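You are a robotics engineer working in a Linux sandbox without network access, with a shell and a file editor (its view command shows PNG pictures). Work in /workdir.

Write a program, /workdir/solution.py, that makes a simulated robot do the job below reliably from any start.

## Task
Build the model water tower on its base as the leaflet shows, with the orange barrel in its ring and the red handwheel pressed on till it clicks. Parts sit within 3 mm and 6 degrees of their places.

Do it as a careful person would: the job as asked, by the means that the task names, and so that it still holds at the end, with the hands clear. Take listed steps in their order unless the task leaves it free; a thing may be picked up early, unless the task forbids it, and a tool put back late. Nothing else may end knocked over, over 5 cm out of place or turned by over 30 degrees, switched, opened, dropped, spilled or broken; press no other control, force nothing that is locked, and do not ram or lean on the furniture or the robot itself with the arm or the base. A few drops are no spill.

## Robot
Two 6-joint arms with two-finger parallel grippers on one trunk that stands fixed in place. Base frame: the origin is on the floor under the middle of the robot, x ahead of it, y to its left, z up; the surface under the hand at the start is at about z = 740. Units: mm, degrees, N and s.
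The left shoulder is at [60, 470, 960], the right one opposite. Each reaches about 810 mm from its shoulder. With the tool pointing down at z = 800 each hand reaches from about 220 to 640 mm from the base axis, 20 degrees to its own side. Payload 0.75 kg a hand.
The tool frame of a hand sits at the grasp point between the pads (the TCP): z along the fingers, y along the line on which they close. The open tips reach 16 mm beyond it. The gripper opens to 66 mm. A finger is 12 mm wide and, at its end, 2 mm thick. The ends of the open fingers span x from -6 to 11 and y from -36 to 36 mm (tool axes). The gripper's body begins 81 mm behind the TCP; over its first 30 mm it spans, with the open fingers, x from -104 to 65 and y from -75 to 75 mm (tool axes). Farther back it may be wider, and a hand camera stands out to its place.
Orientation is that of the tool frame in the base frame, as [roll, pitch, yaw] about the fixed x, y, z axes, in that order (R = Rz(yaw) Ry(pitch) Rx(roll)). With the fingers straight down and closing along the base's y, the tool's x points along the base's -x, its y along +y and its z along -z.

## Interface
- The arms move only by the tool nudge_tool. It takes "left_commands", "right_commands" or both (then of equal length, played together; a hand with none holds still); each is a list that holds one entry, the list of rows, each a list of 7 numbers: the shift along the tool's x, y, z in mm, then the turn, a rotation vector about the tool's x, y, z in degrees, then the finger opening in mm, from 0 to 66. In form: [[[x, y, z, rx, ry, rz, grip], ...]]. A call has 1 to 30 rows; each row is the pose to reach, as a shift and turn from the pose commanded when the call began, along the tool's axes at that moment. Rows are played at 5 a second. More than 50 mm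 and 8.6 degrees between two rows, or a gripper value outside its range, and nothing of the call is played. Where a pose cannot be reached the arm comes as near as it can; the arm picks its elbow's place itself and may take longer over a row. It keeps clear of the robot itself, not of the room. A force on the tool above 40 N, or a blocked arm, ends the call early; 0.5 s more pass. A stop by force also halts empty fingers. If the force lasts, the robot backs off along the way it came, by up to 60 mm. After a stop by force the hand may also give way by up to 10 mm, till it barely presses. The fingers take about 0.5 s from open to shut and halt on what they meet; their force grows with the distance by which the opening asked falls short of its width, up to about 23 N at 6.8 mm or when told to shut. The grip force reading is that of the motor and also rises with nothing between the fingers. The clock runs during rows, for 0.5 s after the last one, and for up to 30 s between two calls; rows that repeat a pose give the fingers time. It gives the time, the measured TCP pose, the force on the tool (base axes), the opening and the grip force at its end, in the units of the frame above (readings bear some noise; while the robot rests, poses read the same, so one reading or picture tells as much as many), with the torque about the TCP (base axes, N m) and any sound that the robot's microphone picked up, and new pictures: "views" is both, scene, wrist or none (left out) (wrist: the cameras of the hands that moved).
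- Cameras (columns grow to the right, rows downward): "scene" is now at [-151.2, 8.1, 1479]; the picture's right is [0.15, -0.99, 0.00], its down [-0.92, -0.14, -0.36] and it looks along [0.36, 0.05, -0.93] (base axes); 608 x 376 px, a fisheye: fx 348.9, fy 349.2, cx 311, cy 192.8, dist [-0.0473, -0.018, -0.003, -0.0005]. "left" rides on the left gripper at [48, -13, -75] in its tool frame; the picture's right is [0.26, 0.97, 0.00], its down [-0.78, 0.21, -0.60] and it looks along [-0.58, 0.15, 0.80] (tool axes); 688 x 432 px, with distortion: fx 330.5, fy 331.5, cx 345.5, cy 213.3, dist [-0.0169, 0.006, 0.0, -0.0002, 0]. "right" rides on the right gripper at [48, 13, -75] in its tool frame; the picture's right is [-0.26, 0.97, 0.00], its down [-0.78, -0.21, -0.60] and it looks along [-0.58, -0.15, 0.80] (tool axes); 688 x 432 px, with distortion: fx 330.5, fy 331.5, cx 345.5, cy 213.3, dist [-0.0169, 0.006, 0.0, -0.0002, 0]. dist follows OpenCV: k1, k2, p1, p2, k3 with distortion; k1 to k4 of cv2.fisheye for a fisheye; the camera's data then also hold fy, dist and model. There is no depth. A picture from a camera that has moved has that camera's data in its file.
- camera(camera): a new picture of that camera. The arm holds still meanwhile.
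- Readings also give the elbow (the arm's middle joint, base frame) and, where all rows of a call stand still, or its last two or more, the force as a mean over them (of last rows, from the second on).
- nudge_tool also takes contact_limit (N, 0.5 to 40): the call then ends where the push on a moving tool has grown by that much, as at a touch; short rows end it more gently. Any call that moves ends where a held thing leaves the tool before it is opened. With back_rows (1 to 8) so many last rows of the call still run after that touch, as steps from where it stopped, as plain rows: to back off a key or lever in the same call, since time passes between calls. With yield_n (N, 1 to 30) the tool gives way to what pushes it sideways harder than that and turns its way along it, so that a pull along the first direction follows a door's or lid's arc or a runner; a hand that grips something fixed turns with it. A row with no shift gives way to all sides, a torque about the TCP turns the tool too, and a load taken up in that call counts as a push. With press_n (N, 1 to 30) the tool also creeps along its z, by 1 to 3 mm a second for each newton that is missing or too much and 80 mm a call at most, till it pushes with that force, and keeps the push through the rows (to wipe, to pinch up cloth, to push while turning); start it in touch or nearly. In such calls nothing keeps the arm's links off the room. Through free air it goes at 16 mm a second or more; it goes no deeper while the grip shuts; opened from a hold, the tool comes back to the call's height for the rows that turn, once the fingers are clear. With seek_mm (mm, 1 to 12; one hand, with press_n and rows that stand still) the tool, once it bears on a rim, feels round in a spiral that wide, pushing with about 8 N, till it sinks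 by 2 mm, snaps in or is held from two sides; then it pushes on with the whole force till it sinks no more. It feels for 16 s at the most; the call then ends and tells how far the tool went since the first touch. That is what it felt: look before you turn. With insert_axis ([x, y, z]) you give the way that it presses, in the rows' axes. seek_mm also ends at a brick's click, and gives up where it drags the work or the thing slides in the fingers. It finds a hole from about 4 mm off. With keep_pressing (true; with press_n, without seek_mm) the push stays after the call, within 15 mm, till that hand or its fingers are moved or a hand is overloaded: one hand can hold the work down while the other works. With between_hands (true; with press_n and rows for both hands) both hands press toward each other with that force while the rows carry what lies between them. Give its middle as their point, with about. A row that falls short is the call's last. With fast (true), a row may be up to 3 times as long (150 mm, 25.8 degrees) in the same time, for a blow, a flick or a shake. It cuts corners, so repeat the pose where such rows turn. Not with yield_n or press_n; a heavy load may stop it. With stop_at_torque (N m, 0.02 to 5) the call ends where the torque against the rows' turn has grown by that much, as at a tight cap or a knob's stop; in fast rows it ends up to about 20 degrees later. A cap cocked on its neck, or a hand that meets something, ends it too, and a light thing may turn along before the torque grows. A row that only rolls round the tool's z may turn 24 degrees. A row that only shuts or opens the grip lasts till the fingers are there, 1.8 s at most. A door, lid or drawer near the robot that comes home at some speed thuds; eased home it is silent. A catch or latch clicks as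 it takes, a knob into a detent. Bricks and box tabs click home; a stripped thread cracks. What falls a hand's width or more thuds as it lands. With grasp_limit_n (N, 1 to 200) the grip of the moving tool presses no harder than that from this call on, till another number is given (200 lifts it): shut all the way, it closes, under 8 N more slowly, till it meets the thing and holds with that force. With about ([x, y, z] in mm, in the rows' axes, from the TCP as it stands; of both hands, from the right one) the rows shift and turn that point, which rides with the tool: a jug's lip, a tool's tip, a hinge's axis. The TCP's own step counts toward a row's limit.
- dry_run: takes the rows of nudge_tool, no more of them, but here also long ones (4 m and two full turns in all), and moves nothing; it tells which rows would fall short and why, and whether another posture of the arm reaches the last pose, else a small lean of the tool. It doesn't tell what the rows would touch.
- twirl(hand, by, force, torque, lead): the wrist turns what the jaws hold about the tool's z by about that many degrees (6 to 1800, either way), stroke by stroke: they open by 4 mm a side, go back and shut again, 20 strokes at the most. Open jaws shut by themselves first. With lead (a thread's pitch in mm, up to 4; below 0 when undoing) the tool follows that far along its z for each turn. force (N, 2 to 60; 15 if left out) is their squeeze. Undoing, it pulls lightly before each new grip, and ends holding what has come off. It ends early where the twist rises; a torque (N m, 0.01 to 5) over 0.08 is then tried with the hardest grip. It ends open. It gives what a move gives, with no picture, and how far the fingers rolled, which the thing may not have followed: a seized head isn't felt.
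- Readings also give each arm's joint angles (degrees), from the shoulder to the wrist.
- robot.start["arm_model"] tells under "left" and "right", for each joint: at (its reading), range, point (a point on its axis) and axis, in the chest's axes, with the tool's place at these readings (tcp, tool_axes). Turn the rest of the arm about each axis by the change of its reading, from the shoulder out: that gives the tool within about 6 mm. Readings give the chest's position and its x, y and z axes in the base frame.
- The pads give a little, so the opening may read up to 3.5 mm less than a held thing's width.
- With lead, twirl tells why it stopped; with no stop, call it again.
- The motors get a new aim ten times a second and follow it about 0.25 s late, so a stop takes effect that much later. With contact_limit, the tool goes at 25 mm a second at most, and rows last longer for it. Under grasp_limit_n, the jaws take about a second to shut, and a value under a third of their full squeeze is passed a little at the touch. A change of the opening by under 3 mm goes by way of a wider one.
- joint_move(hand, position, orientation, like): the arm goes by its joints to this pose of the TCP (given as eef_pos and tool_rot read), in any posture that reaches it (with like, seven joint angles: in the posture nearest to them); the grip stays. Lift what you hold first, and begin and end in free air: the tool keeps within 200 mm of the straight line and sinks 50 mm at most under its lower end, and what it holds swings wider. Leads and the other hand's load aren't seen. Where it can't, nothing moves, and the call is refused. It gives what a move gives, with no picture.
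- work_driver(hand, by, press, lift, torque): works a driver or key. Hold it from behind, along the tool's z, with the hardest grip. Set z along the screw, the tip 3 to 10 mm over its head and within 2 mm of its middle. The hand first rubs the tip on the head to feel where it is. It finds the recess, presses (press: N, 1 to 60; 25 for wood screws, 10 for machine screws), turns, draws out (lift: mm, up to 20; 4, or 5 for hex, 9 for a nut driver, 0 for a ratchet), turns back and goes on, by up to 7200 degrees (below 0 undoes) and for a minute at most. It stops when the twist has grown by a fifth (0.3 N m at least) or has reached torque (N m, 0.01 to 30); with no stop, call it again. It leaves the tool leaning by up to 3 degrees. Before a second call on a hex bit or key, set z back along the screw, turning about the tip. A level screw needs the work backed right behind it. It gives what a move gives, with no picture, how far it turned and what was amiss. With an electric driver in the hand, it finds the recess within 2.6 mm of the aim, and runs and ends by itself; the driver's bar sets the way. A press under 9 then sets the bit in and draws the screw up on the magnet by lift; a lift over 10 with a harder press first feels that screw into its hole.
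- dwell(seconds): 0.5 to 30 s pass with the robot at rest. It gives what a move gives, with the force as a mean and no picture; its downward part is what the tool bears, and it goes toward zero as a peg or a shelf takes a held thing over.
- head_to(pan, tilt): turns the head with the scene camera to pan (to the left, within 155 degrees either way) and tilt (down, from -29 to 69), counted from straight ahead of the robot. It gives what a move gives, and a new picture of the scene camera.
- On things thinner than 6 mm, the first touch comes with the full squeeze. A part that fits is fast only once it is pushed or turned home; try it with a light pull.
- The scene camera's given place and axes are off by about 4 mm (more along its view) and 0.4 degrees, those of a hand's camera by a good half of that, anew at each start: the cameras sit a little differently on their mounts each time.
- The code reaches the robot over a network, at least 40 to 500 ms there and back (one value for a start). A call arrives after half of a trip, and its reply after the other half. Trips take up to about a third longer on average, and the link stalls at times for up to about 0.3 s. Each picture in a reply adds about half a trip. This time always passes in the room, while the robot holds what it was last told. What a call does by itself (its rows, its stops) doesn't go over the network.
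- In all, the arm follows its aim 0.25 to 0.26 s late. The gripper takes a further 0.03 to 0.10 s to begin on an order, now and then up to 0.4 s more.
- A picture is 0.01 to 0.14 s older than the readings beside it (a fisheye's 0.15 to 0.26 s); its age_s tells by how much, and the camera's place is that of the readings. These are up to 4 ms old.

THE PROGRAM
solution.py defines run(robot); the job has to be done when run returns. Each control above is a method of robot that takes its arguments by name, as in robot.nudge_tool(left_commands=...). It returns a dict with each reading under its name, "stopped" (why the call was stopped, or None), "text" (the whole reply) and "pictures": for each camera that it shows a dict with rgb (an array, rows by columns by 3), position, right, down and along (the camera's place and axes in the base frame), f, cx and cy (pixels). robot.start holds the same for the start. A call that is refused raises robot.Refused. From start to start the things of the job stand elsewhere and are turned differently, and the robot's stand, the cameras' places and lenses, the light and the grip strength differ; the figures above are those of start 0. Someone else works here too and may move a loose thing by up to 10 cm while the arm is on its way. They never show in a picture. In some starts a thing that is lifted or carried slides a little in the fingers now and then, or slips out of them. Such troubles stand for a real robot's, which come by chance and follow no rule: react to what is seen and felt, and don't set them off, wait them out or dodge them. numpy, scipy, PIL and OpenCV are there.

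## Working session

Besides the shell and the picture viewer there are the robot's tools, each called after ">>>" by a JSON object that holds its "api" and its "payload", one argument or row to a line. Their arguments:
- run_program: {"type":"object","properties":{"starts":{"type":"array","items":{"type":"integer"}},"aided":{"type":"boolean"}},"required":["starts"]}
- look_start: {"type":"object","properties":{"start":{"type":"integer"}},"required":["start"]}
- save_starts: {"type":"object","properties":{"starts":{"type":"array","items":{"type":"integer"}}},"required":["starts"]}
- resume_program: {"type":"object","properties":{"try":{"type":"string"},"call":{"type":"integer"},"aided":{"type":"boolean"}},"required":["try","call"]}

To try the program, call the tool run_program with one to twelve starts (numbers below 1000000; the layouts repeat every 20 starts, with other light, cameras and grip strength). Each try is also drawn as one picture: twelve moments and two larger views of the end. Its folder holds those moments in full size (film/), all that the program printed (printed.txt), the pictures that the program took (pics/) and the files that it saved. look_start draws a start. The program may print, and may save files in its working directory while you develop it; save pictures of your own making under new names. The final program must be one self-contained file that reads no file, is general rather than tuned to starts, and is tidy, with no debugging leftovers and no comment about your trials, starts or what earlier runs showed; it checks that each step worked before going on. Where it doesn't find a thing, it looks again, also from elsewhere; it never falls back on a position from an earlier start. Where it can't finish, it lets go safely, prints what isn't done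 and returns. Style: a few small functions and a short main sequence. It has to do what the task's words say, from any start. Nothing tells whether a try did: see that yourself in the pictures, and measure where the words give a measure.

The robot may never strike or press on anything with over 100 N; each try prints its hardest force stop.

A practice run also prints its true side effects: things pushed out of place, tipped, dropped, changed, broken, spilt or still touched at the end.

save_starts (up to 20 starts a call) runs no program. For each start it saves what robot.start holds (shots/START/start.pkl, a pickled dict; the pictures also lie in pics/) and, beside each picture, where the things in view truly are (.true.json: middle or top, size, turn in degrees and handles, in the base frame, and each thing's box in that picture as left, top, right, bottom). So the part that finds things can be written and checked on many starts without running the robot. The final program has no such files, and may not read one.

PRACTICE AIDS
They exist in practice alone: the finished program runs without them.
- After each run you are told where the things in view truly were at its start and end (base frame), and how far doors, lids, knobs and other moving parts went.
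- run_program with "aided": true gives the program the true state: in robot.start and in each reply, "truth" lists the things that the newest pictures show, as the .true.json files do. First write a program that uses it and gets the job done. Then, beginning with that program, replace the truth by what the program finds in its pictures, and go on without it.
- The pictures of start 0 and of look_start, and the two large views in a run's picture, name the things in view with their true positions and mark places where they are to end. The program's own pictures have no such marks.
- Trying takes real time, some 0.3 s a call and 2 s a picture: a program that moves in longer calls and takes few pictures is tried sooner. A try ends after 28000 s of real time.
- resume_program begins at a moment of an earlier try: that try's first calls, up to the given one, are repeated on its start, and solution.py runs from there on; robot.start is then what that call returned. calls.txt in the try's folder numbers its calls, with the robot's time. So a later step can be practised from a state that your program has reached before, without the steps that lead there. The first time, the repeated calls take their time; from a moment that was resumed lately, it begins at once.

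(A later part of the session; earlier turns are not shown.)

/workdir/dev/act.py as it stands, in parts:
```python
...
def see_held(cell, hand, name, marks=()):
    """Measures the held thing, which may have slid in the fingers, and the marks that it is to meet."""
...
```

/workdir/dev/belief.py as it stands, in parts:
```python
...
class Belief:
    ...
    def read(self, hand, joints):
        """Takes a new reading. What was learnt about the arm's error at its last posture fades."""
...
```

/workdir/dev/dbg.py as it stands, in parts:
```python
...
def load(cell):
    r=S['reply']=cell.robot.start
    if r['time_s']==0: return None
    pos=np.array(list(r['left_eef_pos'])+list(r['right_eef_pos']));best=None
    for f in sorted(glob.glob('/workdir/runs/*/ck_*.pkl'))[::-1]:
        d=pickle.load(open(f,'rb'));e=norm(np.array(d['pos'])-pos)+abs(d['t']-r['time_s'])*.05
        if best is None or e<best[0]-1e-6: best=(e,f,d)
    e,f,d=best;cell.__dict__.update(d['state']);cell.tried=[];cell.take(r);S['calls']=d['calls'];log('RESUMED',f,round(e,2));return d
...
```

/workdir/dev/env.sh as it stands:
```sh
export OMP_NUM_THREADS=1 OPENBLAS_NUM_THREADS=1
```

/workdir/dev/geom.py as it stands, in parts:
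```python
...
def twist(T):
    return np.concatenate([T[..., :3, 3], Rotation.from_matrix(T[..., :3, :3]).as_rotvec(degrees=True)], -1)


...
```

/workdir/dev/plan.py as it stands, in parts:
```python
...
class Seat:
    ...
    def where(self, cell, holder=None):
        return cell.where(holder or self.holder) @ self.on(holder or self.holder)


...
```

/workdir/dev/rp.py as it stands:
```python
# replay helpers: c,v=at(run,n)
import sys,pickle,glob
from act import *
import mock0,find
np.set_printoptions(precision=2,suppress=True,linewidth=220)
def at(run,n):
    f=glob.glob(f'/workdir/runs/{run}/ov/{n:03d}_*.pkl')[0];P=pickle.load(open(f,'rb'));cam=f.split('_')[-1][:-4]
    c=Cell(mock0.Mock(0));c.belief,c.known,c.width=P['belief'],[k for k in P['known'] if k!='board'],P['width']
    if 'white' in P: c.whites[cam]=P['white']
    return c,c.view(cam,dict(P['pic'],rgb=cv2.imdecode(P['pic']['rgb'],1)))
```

>>> {"api": "run_program", "payload": {
  "starts": [80,81,84,85,87,88,89,90,91,93,97,98],
  "aided": true
}}

```text
start 80: the program ran to its end; ended at 1205 s after 735 calls; force stops 0; side effects: none; picture: runs/025_start80/film.png
truly, at the start (base frame, mm): tower base middle [412.0, -24.0, 759.0], turned -164.0 degrees; tower leg middle [530.0, 320.0, 805.0], turned -90.0 degrees; tower leg middle [530.0, 267.0, 805.0], turned -90.0 degrees; tower leg middle [530.0, 214.0, 805.0], turned -90.0 degrees; tower leg middle [530.0, 161.0, 805.0], turned -90.0 degrees; grey brace frame middle [545.0, -214.0, 761.0], turned -14.0 degrees; tower platform middle [568.0, -357.0, 767.0], turned -160.0 degrees; blue standpipe middle [455.0, 300.0, 816.0], turned -90.0 degrees; yellow model ladder middle [459.0, 200.0, 815.0], turned -90.0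 degrees; green tank section middle [367.0, -301.0, 769.0], turned -34.0 degrees; cream tank section middle [409.0, -504.0, 761.0], turned -4.0 degrees; red tank roof middle [336.0, -403.0, 768.0], turned -71.0 degrees; orange model barrel middle [579.0, 278.0, 756.0], turned -121.0 degrees; red handwheel middle [456.0, 108.0, 746.0], turned 87.0 degrees; tank board middle [450.0, -289.0, 748.0], turned -86.0 degrees; girder board middle [455.0, 240.0, 753.0], turned -90.0 degrees
truly, at the end (base frame, mm): tower base middle [412.0, -24.0, 759.0], turned -164.0 degrees; tower leg middle [391.0, -76.0, 811.0], turned -74.0 degrees; tower leg middle [371.0, -7.0, 811.0], turned 106.0 degrees; tower leg middle [460.0, -56.0, 811.0], turned -74.0 degrees; tower leg middle [440.0, 14.0, 811.0], turned -74.0 degrees; grey brace frame middle [415.0, -31.0, 816.0], turned 106.0 degrees; tower platform middle [413.0, -25.0, 869.0], turned -164.0 degrees; yellow model ladder middle [399.0, 25.0, 821.0], turned -163.0 degrees; green tank section middle [415.0, -32.0, 884.0], turned -93.0 degrees; cream tank section middle [415.0, -32.0, 920.0], turned -63.0 degrees; red tank roof middle [415.0, -33.0, 955.0], turned -144.0 degrees; orange model barrel middle [477.0, 23.0, 770.0], turned 108.0 degrees; red handwheel middle [336.0, -23.0, 776.0], turned -151.0 degrees; tank board middle [450.0, -289.0, 748.0], turned -86.0 degrees; girder board middle [453.0, 240.0, 753.0], turned -90.0 degrees
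the leg 2 does not go in; trying again
TRUTH ['pipe [ 1.79  0.69 -1.45] t0']
done 14 cpu 192

start 81: the program ran to its end; ended at 1549 s after 800 calls; force stops 0; side effects: none; picture: runs/025_start81/film.png
truly, at the start (base frame, mm): tower base middle [531.0, 25.0, 759.0], turned 3.0 degrees; tower leg middle [580.0, 320.0, 805.0], turned -90.0 degrees; tower leg middle [580.0, 267.0, 805.0], turned -90.0 degrees; tower leg middle [580.0, 214.0, 805.0], turned -90.0 degrees; tower leg middle [580.0, 161.0, 805.0], turned -90.0 degrees; grey brace frame middle [582.0, -218.0, 762.0], turned -56.0 degrees; tower platform middle [605.0, -383.0, 767.0], turned 104.0 degrees; blue standpipe middle [505.0, 300.0, 816.0], turned -90.0 degrees; yellow model ladder middle [509.0, 200.0, 815.0], turned -90.0 degrees; green tank section middle [359.0, -245.0, 766.0], turned -102.0 degrees; cream tank section middle [476.0, -506.0, 761.0], turned 106.0 degrees; red tank roof middle [365.0, -386.0, 766.0], turned 64.0 degrees; orange model barrel middle [413.0, 421.0, 756.0], turned 66.0 degrees; red handwheel middle [497.0, 398.0, 746.0], turned 176.0 degrees; girder board middle [505.0, 240.0, 753.0], turned -90.0 degrees; tank board middle [505.0, -310.0, 748.0], turned -90.0 degrees
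truly, at the end (base frame, mm): tower base middle [395.0, 14.0, 759.0], turned -83.0 degrees; tower leg middle [443.0, -15.0, 811.0], turned -83.0 degrees; tower leg middle [372.0, -24.0, 811.0], turned -83.0 degrees; tower leg middle [434.0, 57.0, 811.0], turned -173.0 degrees; tower leg middle [362.0, 48.0, 811.0], turned -173.0 degrees; grey brace frame middle [402.0, 16.0, 816.0], turned 7.0 degrees; tower platform middle [396.0, 16.0, 869.0], turned -83.0 degrees; blue standpipe middle [402.0, 16.0, 822.0], turned 0.0 degrees; yellow model ladder middle [344.0, 9.0, 821.0], turned -83.0 degrees; green tank section middle [402.0, 16.0, 884.0], turned 154.0 degrees; cream tank section middle [402.0, 15.0, 920.0], turned 129.0 degrees; red tank roof middle [402.0, 15.0, 955.0], turned -97.0 degrees; orange model barrel middle [358.0, 85.0, 770.0], turned 72.0 degrees; red handwheel middle [382.0, -61.0, 776.0], turned -124.0 degrees; tank board middle [505.0, -310.0, 748.0], turned -90.0 degrees; girder board middle [503.0, 242.0, 753.0], turned -90.0 degrees
the ladder is not where it should be; trying again
the green is not where it should be; trying again
TRUTH ok
done 14 cpu 340

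start 84: the program ran to its end; ended at 1385 s after 715 calls; force stops 0; side effects: none; picture: runs/025_start84/film.png
truly, at the start (base frame, mm): tower base middle [498.0, -5.0, 759.0], turned -8.0 degrees; tower leg middle [587.0, 319.0, 805.0], turned -93.0 degrees; tower leg middle [584.0, 266.0, 805.0], turned -93.0 degrees; tower leg middle [581.0, 213.0, 805.0], turned -93.0 degrees; tower leg middle [578.0, 160.0, 805.0], turned -93.0 degrees; grey brace frame middle [411.0, -187.0, 756.0], turned -173.0 degrees; tower platform middle [547.0, -273.0, 766.0], turned 75.0 degrees; blue standpipe middle [511.0, 304.0, 816.0], turned -93.0 degrees; yellow model ladder middle [509.0, 203.0, 815.0], turned -93.0 degrees; green tank section middle [447.0, -501.0, 761.0], turned 79.0 degrees; cream tank section middle [353.0, -414.0, 761.0], turned 2.0 degrees; red tank roof middle [543.0, -478.0, 765.0], turned -145.0 degrees; orange model barrel middle [343.0, 202.0, 756.0], turned -165.0 degrees; red handwheel middle [399.0, 133.0, 750.0], turned 87.0 degrees; tank board middle [512.0, -311.0, 748.0], turned -90.0 degrees; rusty roadside barrier middle [655.0, 813.0, 752.0], turned -86.0 degrees
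truly, at the end (base frame, mm): tower base middle [453.0, -5.0, 759.0], turned -6.0 degrees; tower leg middle [485.0, -37.0, 811.0], turned -96.0 degrees; tower leg middle [420.0, 42.0, 811.0], turned 174.0 degrees; tower leg middle [413.0, -29.0, 811.0], turned 174.0 degrees; grey brace frame middle [453.0, 3.0, 816.0], turned 84.0 degrees; tower platform middle [452.0, -3.0, 869.0], turned -6.0 degrees; blue standpipe middle [452.0, 3.0, 822.0], turned 168.0 degrees; yellow model ladder middle [447.0, -56.0, 821.0], turned 174.0 degrees; green tank section middle [452.0, 2.0, 884.0], turned -151.0 degrees; cream tank section middle [452.0, 2.0, 920.0], turned 161.0 degrees; red tank roof middle [452.0, 3.0, 955.0], turned -35.0 degrees; orange model barrel middle [376.0, -25.0, 770.0], turned 129.0 degrees; red handwheel middle [523.0, -34.0, 776.0], turned 142.0 degrees; tank board middle [512.0, -311.0, 748.0], turned -90.0 degrees; girder board middle [505.0, 243.0, 753.0], turned -93.0 degrees
the wheel is not where it should be; trying again
TRUTH ok
done 14 cpu 197

start 85: the program ran to its end; ended at 1609 s after 848 calls; force stops 0; side effects: none; picture: runs/025_start85/film.png
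truly, at the start (base frame, mm): tower base middle [549.0, -39.0, 759.0], turned 170.0 degrees; tower leg middle [617.0, 296.0, 805.0], turned -96.0 degrees; tower leg middle [611.0, 244.0, 805.0], turned -96.0 degrees; tower leg middle [605.0, 191.0, 805.0], turned -96.0 degrees; tower leg middle [599.0, 138.0, 805.0], turned -96.0 degrees; grey brace frame middle [489.0, -431.0, 759.0], turned -176.0 degrees; tower platform middle [617.0, -363.0, 767.0], turned -67.0 degrees; blue standpipe middle [540.0, 285.0, 816.0], turned -96.0 degrees; yellow model ladder middle [533.0, 185.0, 815.0], turned -96.0 degrees; green tank section middle [373.0, -27.0, 761.0], turned 139.0 degrees; cream tank section middle [392.0, -240.0, 769.0], turned 145.0 degrees; red tank roof middle [370.0, -510.0, 760.0], turned 65.0 degrees; orange model barrel middle [361.0, 215.0, 756.0], turned -166.0 degrees; red handwheel middle [507.0, 398.0, 746.0], turned 167.0 degrees; tank board middle [514.0, -298.0, 748.0], turned -87.0 degrees; rusty roadside barrier middle [655.0, 813.0, 752.0], turned -86.0 degrees
truly, at the end (base frame, mm): tower base middle [498.0, -21.0, 759.0], turned -126.0 degrees; tower leg middle [455.0, -33.0, 811.0], turned -36.0 degrees; tower leg middle [513.0, -75.0, 811.0], turned -36.0 degrees; tower leg middle [555.0, -17.0, 811.0], turned -36.0 degrees; tower leg middle [497.0, 25.0, 811.0], turned -126.0 degrees; grey brace frame middle [505.0, -25.0, 816.0], turned -36.0 degrees; tower platform middle [500.0, -21.0, 869.0], turned -126.0 degrees; blue standpipe middle [505.0, -25.0, 822.0], turned -36.0 degrees; yellow model ladder middle [457.0, 9.0, 821.0], turned -126.0 degrees; green tank section middle [505.0, -24.0, 884.0], turned -139.0 degrees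; cream tank section middle [505.0, -25.0, 920.0], turned -132.0 degrees; red tank roof middle [506.0, -25.0, 955.0], turned -122.0 degrees; orange model barrel middle [521.0, 55.0, 770.0], turned -143.0 degrees; red handwheel middle [437.0, -67.0, 776.0], turned -64.0 degrees; tank board middle [514.0, -298.0, 748.0], turned -87.0 degrees; girder board middle [529.0, 225.0, 753.0], turned -96.0 degrees
the leg 3 does not go in; trying again
the leg 4 is not where it should be; trying again
TRUTH ok
done 14 cpu 202

start 87: the program ran to its end; ended at 1908 s after 1041 calls; force stops 0; side effects: none; picture: runs/025_start87/film.png
truly, at the start (base frame, mm): tower base middle [535.0, -9.0, 759.0], turned -87.0 degrees; tower leg middle [580.0, 320.0, 805.0], turned -90.0 degrees; tower leg middle [580.0, 267.0, 805.0], turned -90.0 degrees; tower leg middle [580.0, 214.0, 805.0], turned -90.0 degrees; tower leg middle [580.0, 161.0, 805.0], turned -90.0 degrees; grey brace frame middle [521.0, -217.0, 764.0], turned -18.0 degrees; tower platform middle [605.0, -409.0, 764.0], turned 116.0 degrees; blue standpipe middle [505.0, 300.0, 816.0], turned -90.0 degrees; yellow model ladder middle [509.0, 200.0, 815.0], turned -90.0 degrees; green tank section middle [383.0, -9.0, 761.0], turned -47.0 degrees; cream tank section middle [417.0, -453.0, 766.0], turned -99.0 degrees; red tank roof middle [362.0, -194.0, 766.0], turned -26.0 degrees; orange model barrel middle [419.0, 76.0, 756.0], turned 65.0 degrees; red handwheel middle [504.0, 396.0, 746.0], turned -52.0 degrees; girder board middle [505.0, 240.0, 753.0], turned -90.0 degrees; tank board middle [495.0, -297.0, 748.0], turned -91.0 degrees
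truly, at the end (base frame, mm): tower base middle [509.0, 11.0, 759.0], turned -103.0 degrees; tower leg middle [544.0, -33.0, 811.0], turned -12.0 degrees; tower leg middle [474.0, -18.0, 811.0], turned -12.0 degrees; tower leg middle [560.0, 37.0, 811.0], turned -12.0 degrees; tower leg middle [489.0, 54.0, 811.0], turned -102.0 degrees; grey brace frame middle [517.0, 10.0, 816.0], turned -13.0 degrees; tower platform middle [510.0, 12.0, 869.0], turned -102.0 degrees; blue standpipe middle [517.0, 10.0, 822.0], turned -14.0 degrees; yellow model ladder middle [460.0, 23.0, 821.0], turned -102.0 degrees; green tank section middle [517.0, 10.0, 884.0], turned -90.0 degrees; cream tank section middle [517.0, 9.0, 920.0], turned 52.0 degrees; red tank roof middle [516.0, 9.0, 955.0], turned -127.0 degrees; orange model barrel middle [499.0, 89.0, 770.0], turned -30.0 degrees; red handwheel middle [472.0, -56.0, 776.0], turned -169.0 degrees; tank board middle [496.0, -296.0, 748.0], turned -91.0 degrees; girder board middle [501.0, 239.0, 753.0], turned -89.0 degrees
the leg 4 does not go in; trying again
the leg 4 does not go in; trying again
the platform slipped out; trying again
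the ladder is not where it should be; trying again
TRUTH ok
done 14 cpu 282

start 88: the program ran to its end; ended at 1507 s after 804 calls; force stops 0; side effects: none; picture: runs/025_start88/film.png
truly, at the start (base frame, mm): tower base middle [487.0, -1.0, 759.0], turned 20.0 degrees; tower leg middle [599.0, 311.0, 805.0], turned -92.0 degrees; tower leg middle [597.0, 258.0, 805.0], turned -92.0 degrees; tower leg middle [595.0, 205.0, 805.0], turned -92.0 degrees; tower leg middle [593.0, 152.0, 805.0], turned -92.0 degrees; grey brace frame middle [589.0, -196.0, 761.0], turned -155.0 degrees; tower platform middle [651.0, -406.0, 761.0], turned 83.0 degrees; blue standpipe middle [523.0, 294.0, 816.0], turned -92.0 degrees; yellow model ladder middle [523.0, 194.0, 815.0], turned -92.0 degrees; green tank section middle [407.0, -195.0, 769.0], turned 89.0 degrees; cream tank section middle [387.0, -294.0, 769.0], turned -177.0 degrees; red tank roof middle [470.0, -330.0, 768.0], turned 62.0 degrees; orange model barrel middle [364.0, 182.0, 756.0], turned 10.0 degrees; red handwheel middle [462.0, 417.0, 746.0], turned -8.0 degrees; tank board middle [505.0, -310.0, 748.0], turned -90.0 degrees
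truly, at the end (base frame, mm): tower base middle [444.0, -1.0, 759.0], turned 34.0 degrees; tower leg middle [489.0, -5.0, 811.0], turned -57.0 degrees; tower leg middle [449.0, 55.0, 811.0], turned -57.0 degrees; tower leg middle [389.0, 15.0, 811.0], turned -147.0 degrees; tower leg middle [429.0, -44.0, 811.0], turned -57.0 degrees; grey brace frame middle [439.0, 5.0, 816.0], turned -146.0 degrees; tower platform middle [442.0, 0.0, 869.0], turned 34.0 degrees; blue standpipe middle [439.0, 6.0, 822.0], turned -150.0 degrees; yellow model ladder middle [471.0, -44.0, 821.0], turned -146.0 degrees; green tank section middle [439.0, 5.0, 884.0], turned -131.0 degrees; cream tank section middle [440.0, 6.0, 920.0], turned -38.0 degrees; red tank roof middle [441.0, 5.0, 955.0], turned -85.0 degrees; orange model barrel middle [397.0, -65.0, 770.0], turned 105.0 degrees; red handwheel middle [517.0, 22.0, 776.0], turned -174.0 degrees; tank board middle [505.0, -310.0, 748.0], turned -90.0 degrees; girder board middle [521.0, 210.0, 753.0], turned -100.0 degrees
the leg 3 does not go in; trying again
the leg 4 is not where it should be; trying again
TRUTH ok
done 14 cpu 234

start 89: the program ran to its end; ended at 1124 s after 498 calls; force stops 0; side effects: none; picture: runs/025_start89/film.png
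truly, at the start (base frame, mm): tower base middle [493.0, -30.0, 759.0], turned -72.0 degrees; tower leg middle [557.0, 323.0, 805.0], turned -99.0 degrees; tower leg middle [549.0, 270.0, 805.0], turned -99.0 degrees; tower leg middle [541.0, 218.0, 805.0], turned -99.0 degrees; tower leg middle [532.0, 165.0, 805.0], turned -99.0 degrees; grey brace frame middle [483.0, -227.0, 764.0], turned 10.0 degrees; tower platform middle [562.0, -378.0, 767.0], turned 24.0 degrees; blue standpipe middle [480.0, 314.0, 816.0], turned -99.0 degrees; yellow model ladder middle [468.0, 215.0, 815.0], turned -99.0 degrees; green tank section middle [371.0, -304.0, 769.0], turned -71.0 degrees; cream tank section middle [331.0, -497.0, 761.0], turned 6.0 degrees; red tank roof middle [433.0, -489.0, 760.0], turned -76.0 degrees; orange model barrel middle [506.0, 244.0, 764.0], turned 153.0 degrees; red handwheel middle [310.0, 6.0, 746.0], turned 147.0 degrees; tank board middle [455.0, -310.0, 748.0], turned -90.0 degrees; rusty roadside barrier middle [605.0, 813.0, 752.0], turned -86.0 degrees
truly, at the end (base frame, mm): tower base middle [466.0, 8.0, 759.0], turned -89.0 degrees; tower leg middle [504.0, 340.0, 763.0], turned -107.0 degrees; tower leg middle [438.0, -28.0, 811.0], turned 91.0 degrees; tower leg middle [509.0, 46.0, 811.0], turned 1.0 degrees; tower leg middle [437.0, 44.0, 811.0], turned 0.0 degrees; grey brace frame middle [454.0, -234.0, 762.0], turned 10.0 degrees; tower platform middle [562.0, -378.0, 767.0], turned 24.0 degrees; blue standpipe middle [476.0, 316.0, 816.0], turned -99.0 degrees; yellow model ladder middle [466.0, 216.0, 815.0], turned -99.0 degrees; green tank section middle [371.0, -304.0, 769.0], turned -71.0 degrees; cream tank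 section middle [331.0, -497.0, 761.0], turned 6.0 degrees; red tank roof middle [433.0, -489.0, 760.0], turned -76.0 degrees; orange model barrel middle [502.0, 245.0, 764.0], turned 153.0 degrees; red handwheel middle [310.0, 6.0, 746.0], turned 147.0 degrees; tank board middle [455.0, -310.0, 748.0], turned -90.0 degrees; girder board middle [467.0, 256.0, 753.0], turned -99.0 degrees
the leg 4 does not go in; trying again
the leg 4 does not go in; trying again
there is no way to grip the leg 4; trying again
there is no way to grip the leg 4; trying again
there is no way to grip the leg 4; trying again
there is no way to grip the leg 4; trying again
there is no way to grip the leg 4; trying again
there is no way to grip the leg 4; trying again
there is no way to grip the leg 4; trying again
there is no way to grip the leg 4; trying again
there is no way to grip the leg 4; trying again
there is no way to grip the leg 4; trying again
GAVE UP: the leg 4 could not be fitted
TRUTH ['leg 4 [-72.62  -0.77  -0.95] t0', 'frame [ -20.   -242.14  -54.6 ] t6', 'platform [  94.5  -386.03 -102.52] t0', 'ladder [ 50.49 208.88  -7.55] t5', 'pipe [  2.   307.86  -7.45] t0', 'green [-103.   -312.14 -116.1 ] t0', 'cream [-143.   -505.14 -160.1 ] t0', 'roof [ -41.   -497.14 -195.9 ] t0', 'wheel [-135.29   72.17  -30.  ] t0', 'barrel [ 64.29 163.48  -6.6 ] t0']
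done 4 cpu 271

start 90: the program ran to its end; ended at 1255 s after 749 calls; force stops 0; side effects: none; picture: runs/025_start90/film.png
truly, at the start (base frame, mm): tower base middle [457.0, -93.0, 759.0], turned -89.0 degrees; tower leg middle [480.0, 270.0, 805.0], turned -90.0 degrees; tower leg middle [480.0, 217.0, 805.0], turned -90.0 degrees; tower leg middle [480.0, 164.0, 805.0], turned -90.0 degrees; tower leg middle [480.0, 111.0, 805.0], turned -90.0 degrees; grey brace frame middle [465.0, -290.0, 765.0], turned -90.0 degrees; tower platform middle [539.0, -493.0, 760.0], turned 130.0 degrees; blue standpipe middle [405.0, 250.0, 816.0], turned -90.0 degrees; yellow model ladder middle [409.0, 150.0, 815.0], turned -90.0 degrees; green tank section middle [283.0, -138.0, 761.0], turned -174.0 degrees; cream tank section middle [388.0, -543.0, 761.0], turned -25.0 degrees; red tank roof middle [288.0, -407.0, 768.0], turned 10.0 degrees; orange model barrel middle [535.0, 58.0, 756.0], turned 150.0 degrees; red handwheel middle [348.0, 352.0, 746.0], turned 175.0 degrees; girder board middle [405.0, 190.0, 753.0], turned -90.0 degrees; tank board middle [405.0, -360.0, 748.0], turned -90.0 degrees
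truly, at the end (base frame, mm): tower base middle [433.0, -51.0, 759.0], turned -115.0 degrees; tower leg middle [458.0, -101.0, 811.0], turned -25.0 degrees; tower leg middle [393.0, -70.0, 811.0], turned 155.0 degrees; tower leg middle [489.0, -36.0, 811.0], turned -25.0 degrees; tower leg middle [424.0, -5.0, 811.0], turned -25.0 degrees; grey brace frame middle [441.0, -53.0, 816.0], turned -25.0 degrees; tower platform middle [435.0, -51.0, 869.0], turned -115.0 degrees; blue standpipe middle [441.0, -54.0, 822.0], turned -174.0 degrees; yellow model ladder middle [388.0, -28.0, 821.0], turned -115.0 degrees; green tank section middle [441.0, -53.0, 884.0], turned 71.0 degrees; cream tank section middle [441.0, -53.0, 920.0], turned 175.0 degrees; red tank roof middle [441.0, -54.0, 955.0], turned 178.0 degrees; orange model barrel middle [441.0, 28.0, 770.0], turned 111.0 degrees; red handwheel middle [382.0, -107.0, 776.0], turned 74.0 degrees; tank board middle [405.0, -360.0, 748.0], turned -90.0 degrees; girder board middle [402.0, 191.0, 753.0], turned -89.0 degrees
TRUTH ok
done 14 cpu 211

start 91: the program ran to its end; ended at 1827 s after 1070 calls; force stops 0; side effects: none; picture: runs/025_start91/film.png
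truly, at the start (base frame, mm): tower base middle [546.0, -43.0, 759.0], turned -175.0 degrees; tower leg middle [577.0, 298.0, 805.0], turned -92.0 degrees; tower leg middle [575.0, 245.0, 805.0], turned -92.0 degrees; tower leg middle [573.0, 192.0, 805.0], turned -92.0 degrees; tower leg middle [572.0, 140.0, 805.0], turned -92.0 degrees; grey brace frame middle [540.0, -202.0, 763.0], turned 110.0 degrees; tower platform middle [646.0, -397.0, 761.0], turned -19.0 degrees; blue standpipe middle [502.0, 281.0, 816.0], turned -92.0 degrees; yellow model ladder middle [502.0, 181.0, 815.0], turned -92.0 degrees; green tank section middle [378.0, -212.0, 769.0], turned -54.0 degrees; cream tank section middle [481.0, -488.0, 761.0], turned 123.0 degrees; red tank roof middle [436.0, -336.0, 768.0], turned 59.0 degrees; orange model barrel middle [643.0, 312.0, 751.0], turned 90.0 degrees; red handwheel middle [360.0, 1.0, 746.0], turned 177.0 degrees; tank board middle [498.0, -308.0, 748.0], turned -89.0 degrees; girder board middle [499.0, 221.0, 753.0], turned -92.0 degrees
truly, at the end (base frame, mm): tower base middle [518.0, -10.0, 759.0], turned -149.0 degrees; tower leg middle [511.0, -65.0, 811.0], turned -59.0 degrees; tower leg middle [473.0, -4.0, 811.0], turned -149.0 degrees; tower leg middle [572.0, -28.0, 811.0], turned -59.0 degrees; tower leg middle [535.0, 33.0, 811.0], turned -59.0 degrees; grey brace frame middle [523.0, -16.0, 816.0], turned 121.0 degrees; tower platform middle [518.0, -10.0, 869.0], turned -149.0 degrees; blue standpipe middle [523.0, -16.0, 822.0], turned -28.0 degrees; yellow model ladder middle [493.0, 34.0, 821.0], turned -149.0 degrees; green tank section middle [522.0, -16.0, 884.0], turned -147.0 degrees; cream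 tank section middle [521.0, -17.0, 920.0], turned -87.0 degrees; red tank roof middle [521.0, -17.0, 955.0], turned -10.0 degrees; orange model barrel middle [568.0, 52.0, 770.0], turned -73.0 degrees; red handwheel middle [444.0, -29.0, 776.0], turned -152.0 degrees; tank board middle [497.0, -308.0, 748.0], turned -90.0 degrees; girder board middle [497.0, 220.0, 753.0], turned -92.0 degrees
the leg 3 does not go in; trying again
the leg 4 does not go in; trying again
the leg 4 does not go in; trying again
TRUTH ok
done 14 cpu 247

start 93: the program ran to its end; ended at 1410 s after 854 calls; force stops 0; side effects: none; picture: runs/025_start93/film.png
truly, at the start (base frame, mm): tower base middle [340.0, -18.0, 759.0], turned -180.0 degrees; tower leg middle [480.0, 320.0, 805.0], turned -90.0 degrees; tower leg middle [480.0, 267.0, 805.0], turned -90.0 degrees; tower leg middle [480.0, 214.0, 805.0], turned -90.0 degrees; tower leg middle [480.0, 161.0, 805.0], turned -90.0 degrees; grey brace frame middle [465.0, -240.0, 765.0], turned -90.0 degrees; tower platform middle [503.0, -459.0, 760.0], turned -143.0 degrees; blue standpipe middle [405.0, 300.0, 816.0], turned -90.0 degrees; yellow model ladder middle [409.0, 200.0, 815.0], turned -90.0 degrees; green tank section middle [368.0, -183.0, 769.0], turned -28.0 degrees; cream tank section middle [589.0, -274.0, 761.0], turned 55.0 degrees; red tank roof middle [314.0, -357.0, 768.0], turned -32.0 degrees; orange model barrel middle [535.0, 304.0, 751.0], turned -92.0 degrees; red handwheel middle [325.0, 90.0, 746.0], turned -102.0 degrees; girder board middle [405.0, 240.0, 753.0], turned -90.0 degrees; tank board middle [405.0, -310.0, 748.0], turned -90.0 degrees
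truly, at the end (base frame, mm): tower base middle [380.0, -17.0, 759.0], turned 180.0 degrees; tower leg middle [345.0, 11.0, 811.0], turned 180.0 degrees; tower leg middle [417.0, -61.0, 811.0], turned -90.0 degrees; tower leg middle [418.0, 11.0, 811.0], turned 90.0 degrees; grey brace frame middle [381.0, -25.0, 816.0], turned 0.0 degrees; tower platform middle [381.0, -19.0, 869.0], turned 179.0 degrees; blue standpipe middle [381.0, -25.0, 822.0], turned 175.0 degrees; yellow model ladder middle [381.0, 34.0, 821.0], turned -180.0 degrees; green tank section middle [382.0, -26.0, 884.0], turned 17.0 degrees; cream tank section middle [382.0, -26.0, 920.0], turned 83.0 degrees; red tank roof middle [382.0, -25.0, 955.0], turned 103.0 degrees; orange model barrel middle [455.0, 10.0, 770.0], turned 67.0 degrees; red handwheel middle [307.0, 5.0, 776.0], turned 53.0 degrees; tank board middle [405.0, -310.0, 748.0], turned -90.0 degrees; girder board middle [419.0, 231.0, 753.0], turned -89.0 degrees; green rag middle [577.0, 526.0, 761.0], its own corners [[582.0, 586.0, 742.0], [495.0, 551.0, 742.0], [652.0, 547.0, 764.0], [679.0, 538.0, 741.0]], 24% lying open
the ladder is not where it should be; trying again
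the wheel is not where it should be; trying again
the barrel does not go in; trying again
TRUTH ['green [ 2.  -1.  -1.1] t0', 'cream [ 2.  -1.  -1.1] t0']
done 14 cpu 199

start 97: the program ran to its end; ended at 1799 s after 844 calls; force stops 0; side effects: none; picture: runs/025_start97/film.png
truly, at the start (base frame, mm): tower base middle [547.0, -27.0, 759.0], turned -178.0 degrees; tower leg middle [580.0, 320.0, 805.0], turned -90.0 degrees; tower leg middle [580.0, 267.0, 805.0], turned -90.0 degrees; tower leg middle [580.0, 161.0, 805.0], turned -90.0 degrees; grey brace frame middle [553.0, -204.0, 763.0], turned 168.0 degrees; tower platform middle [549.0, -384.0, 767.0], turned -166.0 degrees; blue standpipe middle [505.0, 300.0, 816.0], turned -90.0 degrees; yellow model ladder middle [509.0, 200.0, 815.0], turned -90.0 degrees; green tank section middle [410.0, -208.0, 769.0], turned -7.0 degrees; cream tank section middle [439.0, -343.0, 769.0], turned 8.0 degrees; red tank roof middle [398.0, -471.0, 765.0], turned -30.0 degrees; orange model barrel middle [372.0, 190.0, 756.0], turned -21.0 degrees; tank board middle [505.0, -310.0, 748.0], turned -90.0 degrees; rusty roadside barrier middle [655.0, 813.0, 752.0], turned -86.0 degrees; green rag middle [677.0, 526.0, 761.0], its own corners [[682.0, 586.0, 742.0], [595.0, 551.0, 742.0], [752.0, 547.0, 764.0], [779.0, 538.0, 741.0]], 24% lying open
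truly, at the end (base frame, mm): tower base middle [417.0, 0.0, 759.0], turned -175.0 degrees; tower leg middle [386.0, -47.0, 811.0], turned -85.0 degrees; tower leg middle [380.0, 25.0, 811.0], turned 5.0 degrees; tower leg middle [452.0, 31.0, 811.0], turned -85.0 degrees; tower leg middle [458.0, -41.0, 811.0], turned -175.0 degrees; grey brace frame middle [419.0, -8.0, 816.0], turned -175.0 degrees; tower platform middle [418.0, -1.0, 869.0], turned -175.0 degrees; blue standpipe middle [419.0, -8.0, 822.0], turned 151.0 degrees; yellow model ladder middle [414.0, 50.0, 821.0], turned -175.0 degrees; green tank section middle [419.0, -8.0, 884.0], turned 72.0 degrees; cream tank section middle [419.0, -9.0, 920.0], turned -47.0 degrees; red tank roof middle [418.0, -9.0, 955.0], turned 109.0 degrees; orange model barrel middle [490.0, 33.0, 770.0], turned -166.0 degrees; red handwheel middle [343.0, 16.0, 776.0], turned 102.0 degrees; tank board middle [505.0, -310.0, 748.0], turned -90.0 degrees; girder board middle [503.0, 243.0, 753.0], turned -90.0 degrees
the leg 1 does not go in; trying again
the leg 2 is not where it should be; trying again
the ladder is not where it should be; trying again
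TRUTH ok
done 14 cpu 314

start 98: the program ran to its end; ended at 1243 s after 531 calls; force stops 0; side effects: none; picture: runs/025_start98/film.png
truly, at the start (base frame, mm): tower base middle [467.0, -58.0, 759.0], turned 1.0 degrees; tower leg middle [607.0, 322.0, 805.0], turned -97.0 degrees; tower leg middle [601.0, 270.0, 805.0], turned -97.0 degrees; tower leg middle [594.0, 217.0, 805.0], turned -97.0 degrees; tower leg middle [588.0, 165.0, 805.0], turned -97.0 degrees; grey brace frame middle [532.0, -214.0, 764.0], turned 32.0 degrees; tower platform middle [638.0, -405.0, 762.0], turned 170.0 degrees; blue standpipe middle [530.0, 312.0, 816.0], turned -97.0 degrees; yellow model ladder middle [522.0, 212.0, 815.0], turned -97.0 degrees; green tank section middle [368.0, -182.0, 766.0], turned 91.0 degrees; cream tank section middle [420.0, -318.0, 769.0], turned -88.0 degrees; red tank roof middle [407.0, -432.0, 768.0], turned 171.0 degrees; orange model barrel middle [447.0, 345.0, 764.0], turned 76.0 degrees; red handwheel middle [483.0, 140.0, 751.0], turned -19.0 degrees; tank board middle [495.0, -316.0, 748.0], turned -88.0 degrees
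truly, at the end (base frame, mm): tower base middle [440.0, -23.0, 759.0], turned -12.0 degrees; tower leg middle [607.0, 323.0, 805.0], turned -97.0 degrees; tower leg middle [550.0, 258.0, 756.0], turned -24.0 degrees; tower leg middle [413.0, 28.0, 811.0], turned 168.0 degrees; tower leg middle [398.0, -43.0, 811.0], turned -102.0 degrees; grey brace frame middle [532.0, -214.0, 764.0], turned 32.0 degrees; tower platform middle [638.0, -405.0, 762.0], turned 170.0 degrees; blue standpipe middle [530.0, 313.0, 816.0], turned -97.0 degrees; yellow model ladder middle [523.0, 213.0, 815.0], turned -97.0 degrees; green tank section middle [368.0, -182.0, 766.0], turned 91.0 degrees; cream tank section middle [420.0, -318.0, 769.0], turned -88.0 degrees; red tank roof middle [407.0, -432.0, 768.0], turned 171.0 degrees; orange model barrel middle [447.0, 346.0, 764.0], turned 76.0 degrees; red handwheel middle [483.0, 141.0, 750.0], turned -19.0 degrees; tank board middle [495.0, -316.0, 748.0], turned -88.0 degrees; girder board middle [523.0, 253.0, 753.0], turned -97.0 degrees
the leg 1 does not go in; trying again
the leg 3 does not go in; trying again
there is no way to grip the leg 3; trying again
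there is no way to grip the leg 3; trying again
there is no way to grip the leg 3; trying again
there is no way to grip the leg 3; trying again
there is no way to grip the leg 3; trying again
there is no way to grip the leg 3; trying again
there is no way to grip the leg 3; trying again
there is no way to grip the leg 3; trying again
there is no way to grip the leg 3; trying again
there is no way to grip the leg 3; trying again
there is no way to grip the leg 3; trying again
GAVE UP: the leg 3 could not be fitted
TRUTH ['leg 3 [-71.39  14.87  -0.95] t0', 'leg 4 [-71.36  15.45  -0.95] t0', 'frame [  90.34 -198.83  -52.6 ] t9', 'platform [ 197.69 -383.47 -107.52] t12', 'ladder [ 93.5  285.4   -7.55] t5', 'pipe [ 88.34 328.17  -7.45] t0', 'green [ -73.66 -166.83 -119.1 ] t11', 'cream [ -21.66 -302.83 -152.1 ] t0', 'roof [ -34.66 -416.83 -187.9 ] t0', 'wheel [-24.61 200.86 -26.  ] t41', 'barrel [ 85.   380.02  -6.6 ] t0']
done 3 cpu 302
```

```bash
cd /workdir/runs; awk '/install leg 4/{f=1} f' 025_start89/log.txt | grep -v "relax\|travel\|grip " | cut -c1-150 | sed -n 1,75p
```

```text
 562.4 #240  install leg 4
 562.4 #240   transfer leg 4
 562.4 #240    plan leg 4 left lean 40 w10 from [554.9 327.2 747.7] -9 tilt 0 to seat [513.8 -23.6 755.5] -89 0.1s
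 562.4 #240    pick left leg 4 [ 10 0] 40
 568.5 #242     see 242_left leg 4 True m0.54 n213 d[-1.  -0.1  2.4  0.3  0.1 -0.4] sd[2.6 2.6 2.1 2.7 2.7 3. ] 
 572.4 #244     slide left by [ -2.  -10.9 -12.7] miss [1.1 0.3 2.6] [-0.1 -0.1  0.2] F[3.3 0.6 2. ] w26.0
 572.4 #245     see 245_left leg 4 True m0.52 n210 d[ 0.2  0.1  0.2 -0.1 -0.1  0.1] sd[0.4 0.3 1.3 0.2 0.3 0.6] 
 574.1 #246     slide left by [ -2.6 -11.1 -15.5] miss [0.8 0.6 1.1] [ 0.1 -0.1  0. ] F[1.5 0.4 1.9] w26.0
 574.1 #247     see 247_left leg 4 True m0.55 n206 d[-0.  -0.1 -0.3 -0.   0.   0.2] sd[0.3 0.3 1.  0.1 0.2 0.4] 
 575.9 #248     slide left by [ -2.4 -10.1 -12.8] miss [0.6 0.2 1.4] [ 0.2 -0.1 -0.1] F[2.4 1.3 1.4] w26.0
 577.4 #249     lift left leg 4 40
 577.4 #250      see 250_left rack True m0.74 n450 d[ 0.1  0.3 -0.7  0.2 -0.1  0.1] sd[0.6 0.6 0.5 0.1 0.1 0.2] 
 578.9 #251      slide left by [ 0.8 -0.5 -0.2] miss [-0.5  0.1  0.3] [-0.1  0.   0. ] F[-7.   0.8  2.6] w8.8
 581.4 #252      slide left by [ 0.5 -0.1 39.7] miss [-1.3 -0.5 -4.5] [-0.1  0.4  0.1] F[ 1.4  0.7 -2.7] w8.8
 581.4 #253      see 253_left leg 4 True m0.57 n115 d[-0.1  0.2  0.1  0.1  0.2  0.5] sd[4.1 2.  1.  1.2 2.5 1.2] 
 581.4 #253      see 253_left rack True m0.71 n450 d[-0.9 -1.  -0.5  0.1  0.1 -0.2] sd[0.8 0.8 0.3 0.1 0.1 0.5] 
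 581.4 #253    insert left leg 4
 581.4 #253     carry left leg 4
 590.0 #255     watch left leg 4 16.1
 595.4 #256     pass_gate left leg 4 [16.1 base] 2
 595.4 #258      see 257_right base True m0.57 n450 d[-0.2  0.1 -0.2  0.1 -0.1 -0.1] sd[1.  1.  0.5 0.1 0.1 0.5] 
 595.4 #258      see 258_left base True m0.68 n159 d[ 0.2  0.2  0.2  0.  -0.1  0. ] sd[0.7 0.6 0.4 0.1 0.1 0.2] 
 595.4 #258      see 257_right leg 4 True m0.65 n232 d[-0.3  0.5 -0.4  0.3  0.2 -0.5] sd[2.9 1.4 1.  0.9 1.8 1. ] 
 595.4 #258      see 258_left leg 4 True m0.49 n115 d[ 0.1  0.  -0.   0.1 -0.1  0.1] sd[0.6 0.3 0.4 0.2 0.5 0.6] 
 598.0 #259      slide left by [ -1.1   1.3 -15.9] miss [-1.4 -0.6 -0. ] [ 0.1  0.  -0.1] F[ 1.8 -1.5  3. ] w8.8
 598.9 #260      slide left by [1.4 0.6 0. ] miss [-0.1 -0.4 -1.9] [-0.1  0.   0.1] F[-0.2 -0.2  1.7] w8.8
 598.9 #262      see 261_right base True m0.55 n450 d[-0.1  0.   0.2  0.1 -0.   0. ] sd[0.3 0.3 0.3 0.1 0.1 0.1] 
 598.9 #262      see 262_left base True m0.65 n165 d[ 0.3  0.1  0.2  0.1 -0.1  0. ] sd[0.3 0.3 0.3 0.1 0.1 0.1] 
 598.9 #262      see 261_right leg 4 True m0.61 n243 d[ 0.1  0.1 -0.4  0.2 -0.2 -0.1] sd[2.9 1.4 0.8 0.9 1.8 0.9] 
 598.9 #262      see 262_left leg 4 True m0.44 n114 d[-0.1 -0.1  0.  -0.   0.2  0.1] sd[0.5 0.3 0.3 0.2 0.4 0.6] 
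 598.9 #262      sink left leg 4 10.1
 601.6 #263       slide left by [  0.2   0.3 -11.6] miss [0.1 0.2 4.8] [-0.1 -0.1 -0.2] F[-1.9  1.6  3.1] w8.8
 603.7 #264       slide left by [-1.9  1.8 -7.8] miss [ 0.2 -0.6  4.9] [-0.2 -0.3 -0.2] F[ 7.9 -6.7 -0.6] w8.8
 603.7 #264      sink left leg 4 2
 604.9 #265       slide left by [  1.7  -1.4 -10. ] miss [-0.5  1.1  3.8] [0.  0.1 0.2] F[-6.3  4.5  1.7] w8.8
 605.8 #266       slide left by [ 0.5 -1.1 -3.8] miss [-0.6  1.3  3.2] [0.  0.1 0.2] F[-7.1  4.6  1. ] w8.8
 608.0 #267       slide left by [-0.8  0.3 -6.2] miss [ 1.1 -0.5  7.8] [-0.2 -0.5 -0.1] F[ 7.  -5.3 -1.2] w8.8
 609.9 #268       slide left by [ -1.8   1.3 -10.8] miss [ 1.1 -0.5 10.5] [-0.5 -0.6  0.3] F[ 1.5 -2.7 -0.9] w8.8
 611.9 #269       slide left by [ -1.8   1.3 -13.5] miss [ 1.5 -1.  14.9] [-0.6 -0.8  0.2] F[ 1.7 -1.2 -0.6] w8.8
 614.6 #271      slide left by [ 1.4 -2.1 18.2] miss [0.3 0.8 1. ] [ 0.2 -0.2 -0.1] F[-9.2  6.6  0. ] w8.8
 614.6 #273      see 272_right base True m0.58 n450 d[ 0.   0.3 -0.   0.1 -0.   0.1] sd[0.8 0.8 0.4 0.1 0.1 0.5] 
 614.6 #273      see 273_left base True m0.66 n161 d[ 0.1 -0.   0.1  0.  -0.1  0.1] sd[0.6 0.5 0.4 0.1 0.1 0.2] 
 614.6 #273      see 272_right leg 4 True m0.62 n237 d[ 1.3  0.3  0.1  0.2 -0.7  0.1] sd[2.9 1.4 0.8 0.9 1.8 1. ] 
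 614.6 #273      see 273_left leg 4 True m0.49 n112 d[ 0.3  0.1 -0.   0.  -0.2  0.2] sd[0.6 0.3 0.3 0.2 0.4 0.6] 
 616.6 #274      slide left by [-0.1 -0.7 -2.8] miss [0.3 1.4 1.3] [ 0.1 -0.   0.2] F[-8.5  8.4  0.3] w8.8
 617.5 #275      slide left by [-0.3 -1.4 -1.3] miss [0.  0.8 0.3] [ 0.1  0.1 -0.1] F[-6.3  6.   0.4] w8.8
 617.5 #277      see 276_right base True m0.58 n450 d[ 0.1 -0.1 -0.1  0.1 -0.  -0. ] sd[0.3 0.2 0.2 0.1 0.1 0.1] 
 617.5 #277      see 277_left base True m0.62 n169 d[-0.3 -0.1 -0.   0.  -0.  -0. ] sd[0.3 0.3 0.3 0.1 0.1 0.1] 
 617.5 #277      see 276_right leg 4 True m0.61 n242 d[-0.8 -0.2 -0.1 -0.   0.3 -0.1] sd[2.9 1.4 0.8 0.8 1.8 0.9] 
 617.5 #277      see 277_left leg 4 True m0.45 n112 d[ 0.7  0.2  0.1  0.  -0.3 -0. ] sd[0.6 0.3 0.3 0.2 0.4 0.6] 
 619.6 #278      slide left by [-0.2 -0.6 -2.9] miss [ 1.  -0.9  3. ] [-0.3 -0.1 -0.1] F[ 2.  -1.9  1.7] w8.8
 620.6 #279      slide left by [-1.   0.9 -3. ] miss [-0.5 -0.3 -0.9] [ 0.1  0.  -0.2] F[ 8.9 -7.9 -1.1] w8.8
 620.6 #279      sink left leg 4 10.1
 622.1 #280       slide left by [  0.5   0.3 -10.6] miss [ 0.5 -0.8  5.8] [-0.2 -0.2  0.1] F[-0.4  0.5  6. ] w8.8
 624.5 #281       slide left by [-2.6  3.  -8.8] miss [ 0.8 -1.3  7.8] [-0.6 -0.5  0.2] F[ 2.6 -2.  -0.5] w8.8
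 626.4 #282       slide left by [ -1.3   1.8 -10.8] miss [ 1.1 -2.6 14.5] [-0.9 -1.   0.2] F[ 1.9 -1.9  0.7] w8.8
 628.4 #283       slide left by [ -1.8   3.4 -17.5] miss [ 0.4 -1.3 11.4] [-0.6 -0.9  0.2] F[ 7.4 -4.3  0.6] w8.8
 630.9 #285      slide left by [ 2.8 -2.4 13.6] miss [ 0.5  0.4 -0.2] [ 0.  -0.3  0.3] F[-9.2  6.4  0.1] w8.8
 630.9 #287      see 286_right base True m0.57 n450 d[ 0.1  0.2 -0.1  0.  -0.   0. ] sd[0.8 0.8 0.3 0.1 0.1 0.5] 
 630.9 #287      see 287_left base True m0.67 n166 d[ 0.2 -0.1  0.   0.  -0.1  0. ] sd[0.5 0.5 0.3 0.1 0.1 0.2] 
 630.9 #287      see 286_right leg 4 True m0.60 n237 d[ 0.4  0.6 -0.2  0.3 -0.2 -0. ] sd[2.9 1.4 0.8 0.9 1.8 0.9] 
 630.9 #287      see 287_left leg 4 True m0.46 n106 d[ 1.1  0.4  0.1  0.2 -0.6  0.3] sd[0.6 0.3 0.3 0.2 0.4 0.6] 
 633.0 #288      slide left by [-0.4 -0.4 -1.6] miss [0.6 0.  0.4] [ 0.1 -0.1 -0. ] F[-7.7  6.7 -1.4] w8.8
 633.0 #290      see 289_right base True m0.57 n450 d[ 0.1 -0.  -0.   0.  -0.   0. ] sd[0.3 0.2 0.2 0.1 0.1 0.1] 
 633.0 #290      see 290_left base True m0.62 n171 d[-0.   0.2 -0.1  0.  -0.  -0. ] sd[0.3 0.3 0.3 0.1 0.1 0.1] 
 633.0 #290      see 289_right leg 4 True m0.62 n240 d[-0.4 -0.3 -0.1 -0.1  0.1 -0.2] sd[2.9 1.4 0.8 0.9 1.8 0.9] 
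 633.0 #290      see 290_left leg 4 True m0.49 n106 d[ 0.4  0.1  0.  -0.  -0.1  0.2] sd[0.6 0.3 0.3 0.2 0.4 0.6] 
 635.1 #291      slide left by [-0.5 -0.  -2.9] miss [ 0.4 -0.1  0.1] [-0.  -0.1 -0.1] F[ 9.1 -6.8 -0.9] w8.8
 635.1 #291      sink left leg 4 10.1
 636.6 #292       slide left by [ -0.4   0.1 -11.6] miss [ 0.5 -0.6  5.1] [-0.3 -0.2  0.2] F[2.1 0.6 6.6] w8.8
 638.8 #293       slide left by [-2.5  2.7 -8.1] miss [ 0.4 -1.8  9. ] [-0.6 -0.4  0.1] F[ 6.5 -5.6 -0.5] w8.8
 640.7 #294       slide left by [ -1.1   2.6 -12. ] miss [ 1.1 -2.7 15.1] [-1.  -1.   0.2] F[ 4.7 -3.4  0.5] w8.8
 642.7 #295       slide left by [ -1.8   3.5 -18.1] miss [ 0.6 -2.8 19.2] [-1.2 -1.2  0.2] F[ 4.9 -3.9  0.6] w8.8
 644.8 #297      slide left by [ 3.6 -1.5  7.4] miss [-0.8  0.2 -0.3] [-0.  -0.2  0.2] F[-9.8  7.   0.9] w8.8
 644.8 #299      see 298_right base True m0.56 n450 d[ 0.   0.   0.   0.  -0.  -0.1] sd[0.8 0.8 0.3 0.1 0.1 0.5] 
```

```bash
cd /workdir/runs; cat > ../dev/lg.py <<'E'
# per leg insertion: tries at the gate, strokes with shake
import sys,re,glob
for d in sorted(glob.glob(f'/workdir/runs/{sys.argv[1]}_start*')):
    L=open(d+'/log.txt').read();out=[]
    for m in re.finditer(r'pass_gate \w+ (leg \d|pipe|frame|platform|ladder|wheel|barrel|green|cream|roof)(.*?)(?=let_go|pass_gate|put_down|\Z)',L,re.S):
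        b=m.group(2);n=b.count(' relax')+(0 if '!!' in b else 1)
        F=[float(x) for x in re.findall(r'F\[ *[-\d.]+ +[-\d.]+ +([-\d.]+) *\]',b)] or [0]
        if n>1 or max(F)>11: out.append(f"{m.group(1).replace('eg ','')}:{n}{'!' if '!!' in b else ''}/{max(F):.0f}N")
    print(d[-2:],*out)
E
python ../dev/lg.py 024; python ../dev/lg.py 025; awk '/install leg 4/{f=1} f' 025_start89/log.txt | awk '/!! Trouble the leg 4 does/{n++} n==2' | grep -v "relax\|travel\|grip l" | cut -c1-150 | head -30
```

```text
60 l4:1/12N
61 l3:1/12N frame:1/12N pipe:1/11N
62 l2:1/11N
63 l1:1/12N l3:2/13N
66 l2:2/15N l3:1/13N l4:4/12N barrel:1/24N
72 l2:1/16N l4:1/12N
74 wheel:1/12N
75 ladder:2/14N barrel:1/20N
76 l3:1/12N l4:2/12N
77 l2:2/11N l4:1/12N ladder:4!/14N
78
79 l1:1/12N l2:2/17N l4:1/14N
80 l2:4!/5N l2:3/7N green:1/12N
81 pipe:2/12N
84 l1:2/7N l2:1/12N l3:3/6N frame:1/12N
85 l2:4/5N l3:4!/8N l3:3/8N l4:2/4N
87 l1:2/7N l2:3/6N l3:4/10N l4:4!/5N l4:4!/10N barrel:1/11N
88 l2:1/12N l3:4!/8N l3:3/8N l4:2/11N
89 l2:2/13N l4:4!/7N l4:4!/9N
90 l1:2/7N l2:2/5N l3:4/8N l4:3/5N frame:1/11N wheel:1/12N
91 l1:4/8N l2:2/4N l3:4!/10N l3:4/8N l4:4!/6N l4:4!/6N l4:2/6N frame:2/2N
93 l2:3/7N l4:4/7N frame:1/12N roof:1/12N barrel:4!/21N
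97 l1:4!/10N l1:3/11N l3:2/10N
98 l1:4!/12N l1:2/3N l2:4/7N l3:4!/6N
 800.6 #401      !! Trouble the leg 4 does not go in
 802.4 #402     slide left by [0.  0.  9.5] miss [-0.7 -0.3 -3.2] [ 0.1  0.3 -0.1] F[-0.3  0.2 -2.1] w8.8
 802.4 #402    put_down left leg 4
 802.4 #402     carry left leg 4
 818.0 #406     see 406_left leg 4 True m0.55 n109 d[ 0.9 -0.5 -0.9 -0.4 -0.6  0.2] sd[2.8 1.3 0.8 0.8 1.8 0.9] 
 820.3 #407     slide left by [  0.3   0.6 -18.2] miss [-0.1 -0.7  0.5] [ 0.2 -0.  -0.2] F[ 0.9 -1.7  1. ] w8.8
 820.3 #407     sink left leg 4 8
 822.2 #408      slide left by [  0.1   0.7 -16. ] miss [ 1.5 -0.4 10.5] [ 0.  -0.5 -0.4] F[-0.5 -2.8 10.2] w8.8
 824.4 #409      slide left by [ -4.9   1.4 -10. ] miss [ 3.  -0.  10.1] [-0.5 -1.3  0. ] F[ 3.2 -2.   1.7] w8.8
 826.3 #410      slide left by [ -4.    0.3 -13.1] miss [ 0.8 -0.3 12.3] [-0.7 -1.4  0.3] F[-0.3 -0.9  0. ] w8.8
 828.5 #411      slide left by [ -1.8   0.6 -16. ] miss [ 3.8 -1.5 16.9] [-1.1 -1.8  0.2] F[ 3.4 -2.1  3.3] w8.8
```

```bash
cd /workdir/dev; . ./env.sh; cat > w17.py <<'E'
# for each try of a leg at its gate: believed errors before and after the first stroke, and the height reached
from rp import *
import re,act
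from multiprocessing import Pool
def joints(run):
    f=open(f'/workdir/runs/{run}/joints.pkl','rb');J=[]
    while True:
        try: J.append(pickle.load(f))
        except EOFError: return J
def one(run):
    L=open(f'/workdir/runs/{run}/log.txt').read().splitlines();J={j['n']:j for j in joints(run)};out=[];last=None
    for i,l in enumerate(L):
        m=re.search(r'see (\d+)_(\w+) (leg \d)',l)
        if m: last=(last[1] if last else None,m)
        m=re.search(r'#(\d+) +sink (\w+) (leg \d) 10.1',l)
        if not m: continue
        n0,hand,name=int(m.group(1)),m.group(2),m.group(3);a,b=int(last[0].group(1)),int(last[1].group(1))
        if b-a!=1: continue
        c,v2=at(run,b);_,v1=at(run,a);vs=[v1,v2];c.picture=lambda eye:vs.pop(0)
        try: see_held(c,hand,name,['base'])
        except Trouble: continue
        tgt=SEATS[name].where(c);rec=dict(run=run,n=n0,name=name,hand=hand,held=c.belief.value[name].copy(),tgt=tgt,E=[],W=[],q=[],cs=[])
        for n in range(b,n0+8):
            if n==b or n in J and J[n]['hand']==hand and (n<=n0 or 'sink' in J[n]['stack']):
                if n>b: c.belief.read(hand,J[n]['q'])
                if n>=n0: rec['E'].append(twist(inv(tgt)@c.where(name)));rec['W'].append(J[n]['W'] if n in J else np.zeros(6));rec['q'].append(c.belief.joints[hand]);rec['cs'].append(J[n]['cs'] if n in J else None)
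            elif n>n0: break
        rec['tool']=inv(tgt)@c.where(hand);out.append(rec)
    return out
if __name__=='__main__':
    runs=[d.split('/')[-1] for d in sorted(glob.glob('/workdir/runs/02[45]_start*'))]
    R=sum(Pool(2).map(one,runs,1),[]);pickle.dump(R,open('legs.pkl','wb'));print(len(R))
E
time timeout 560 python w17.py
```

```text
201
real	0m42.569s
user	1m11.293s
sys	0m1.696s
```

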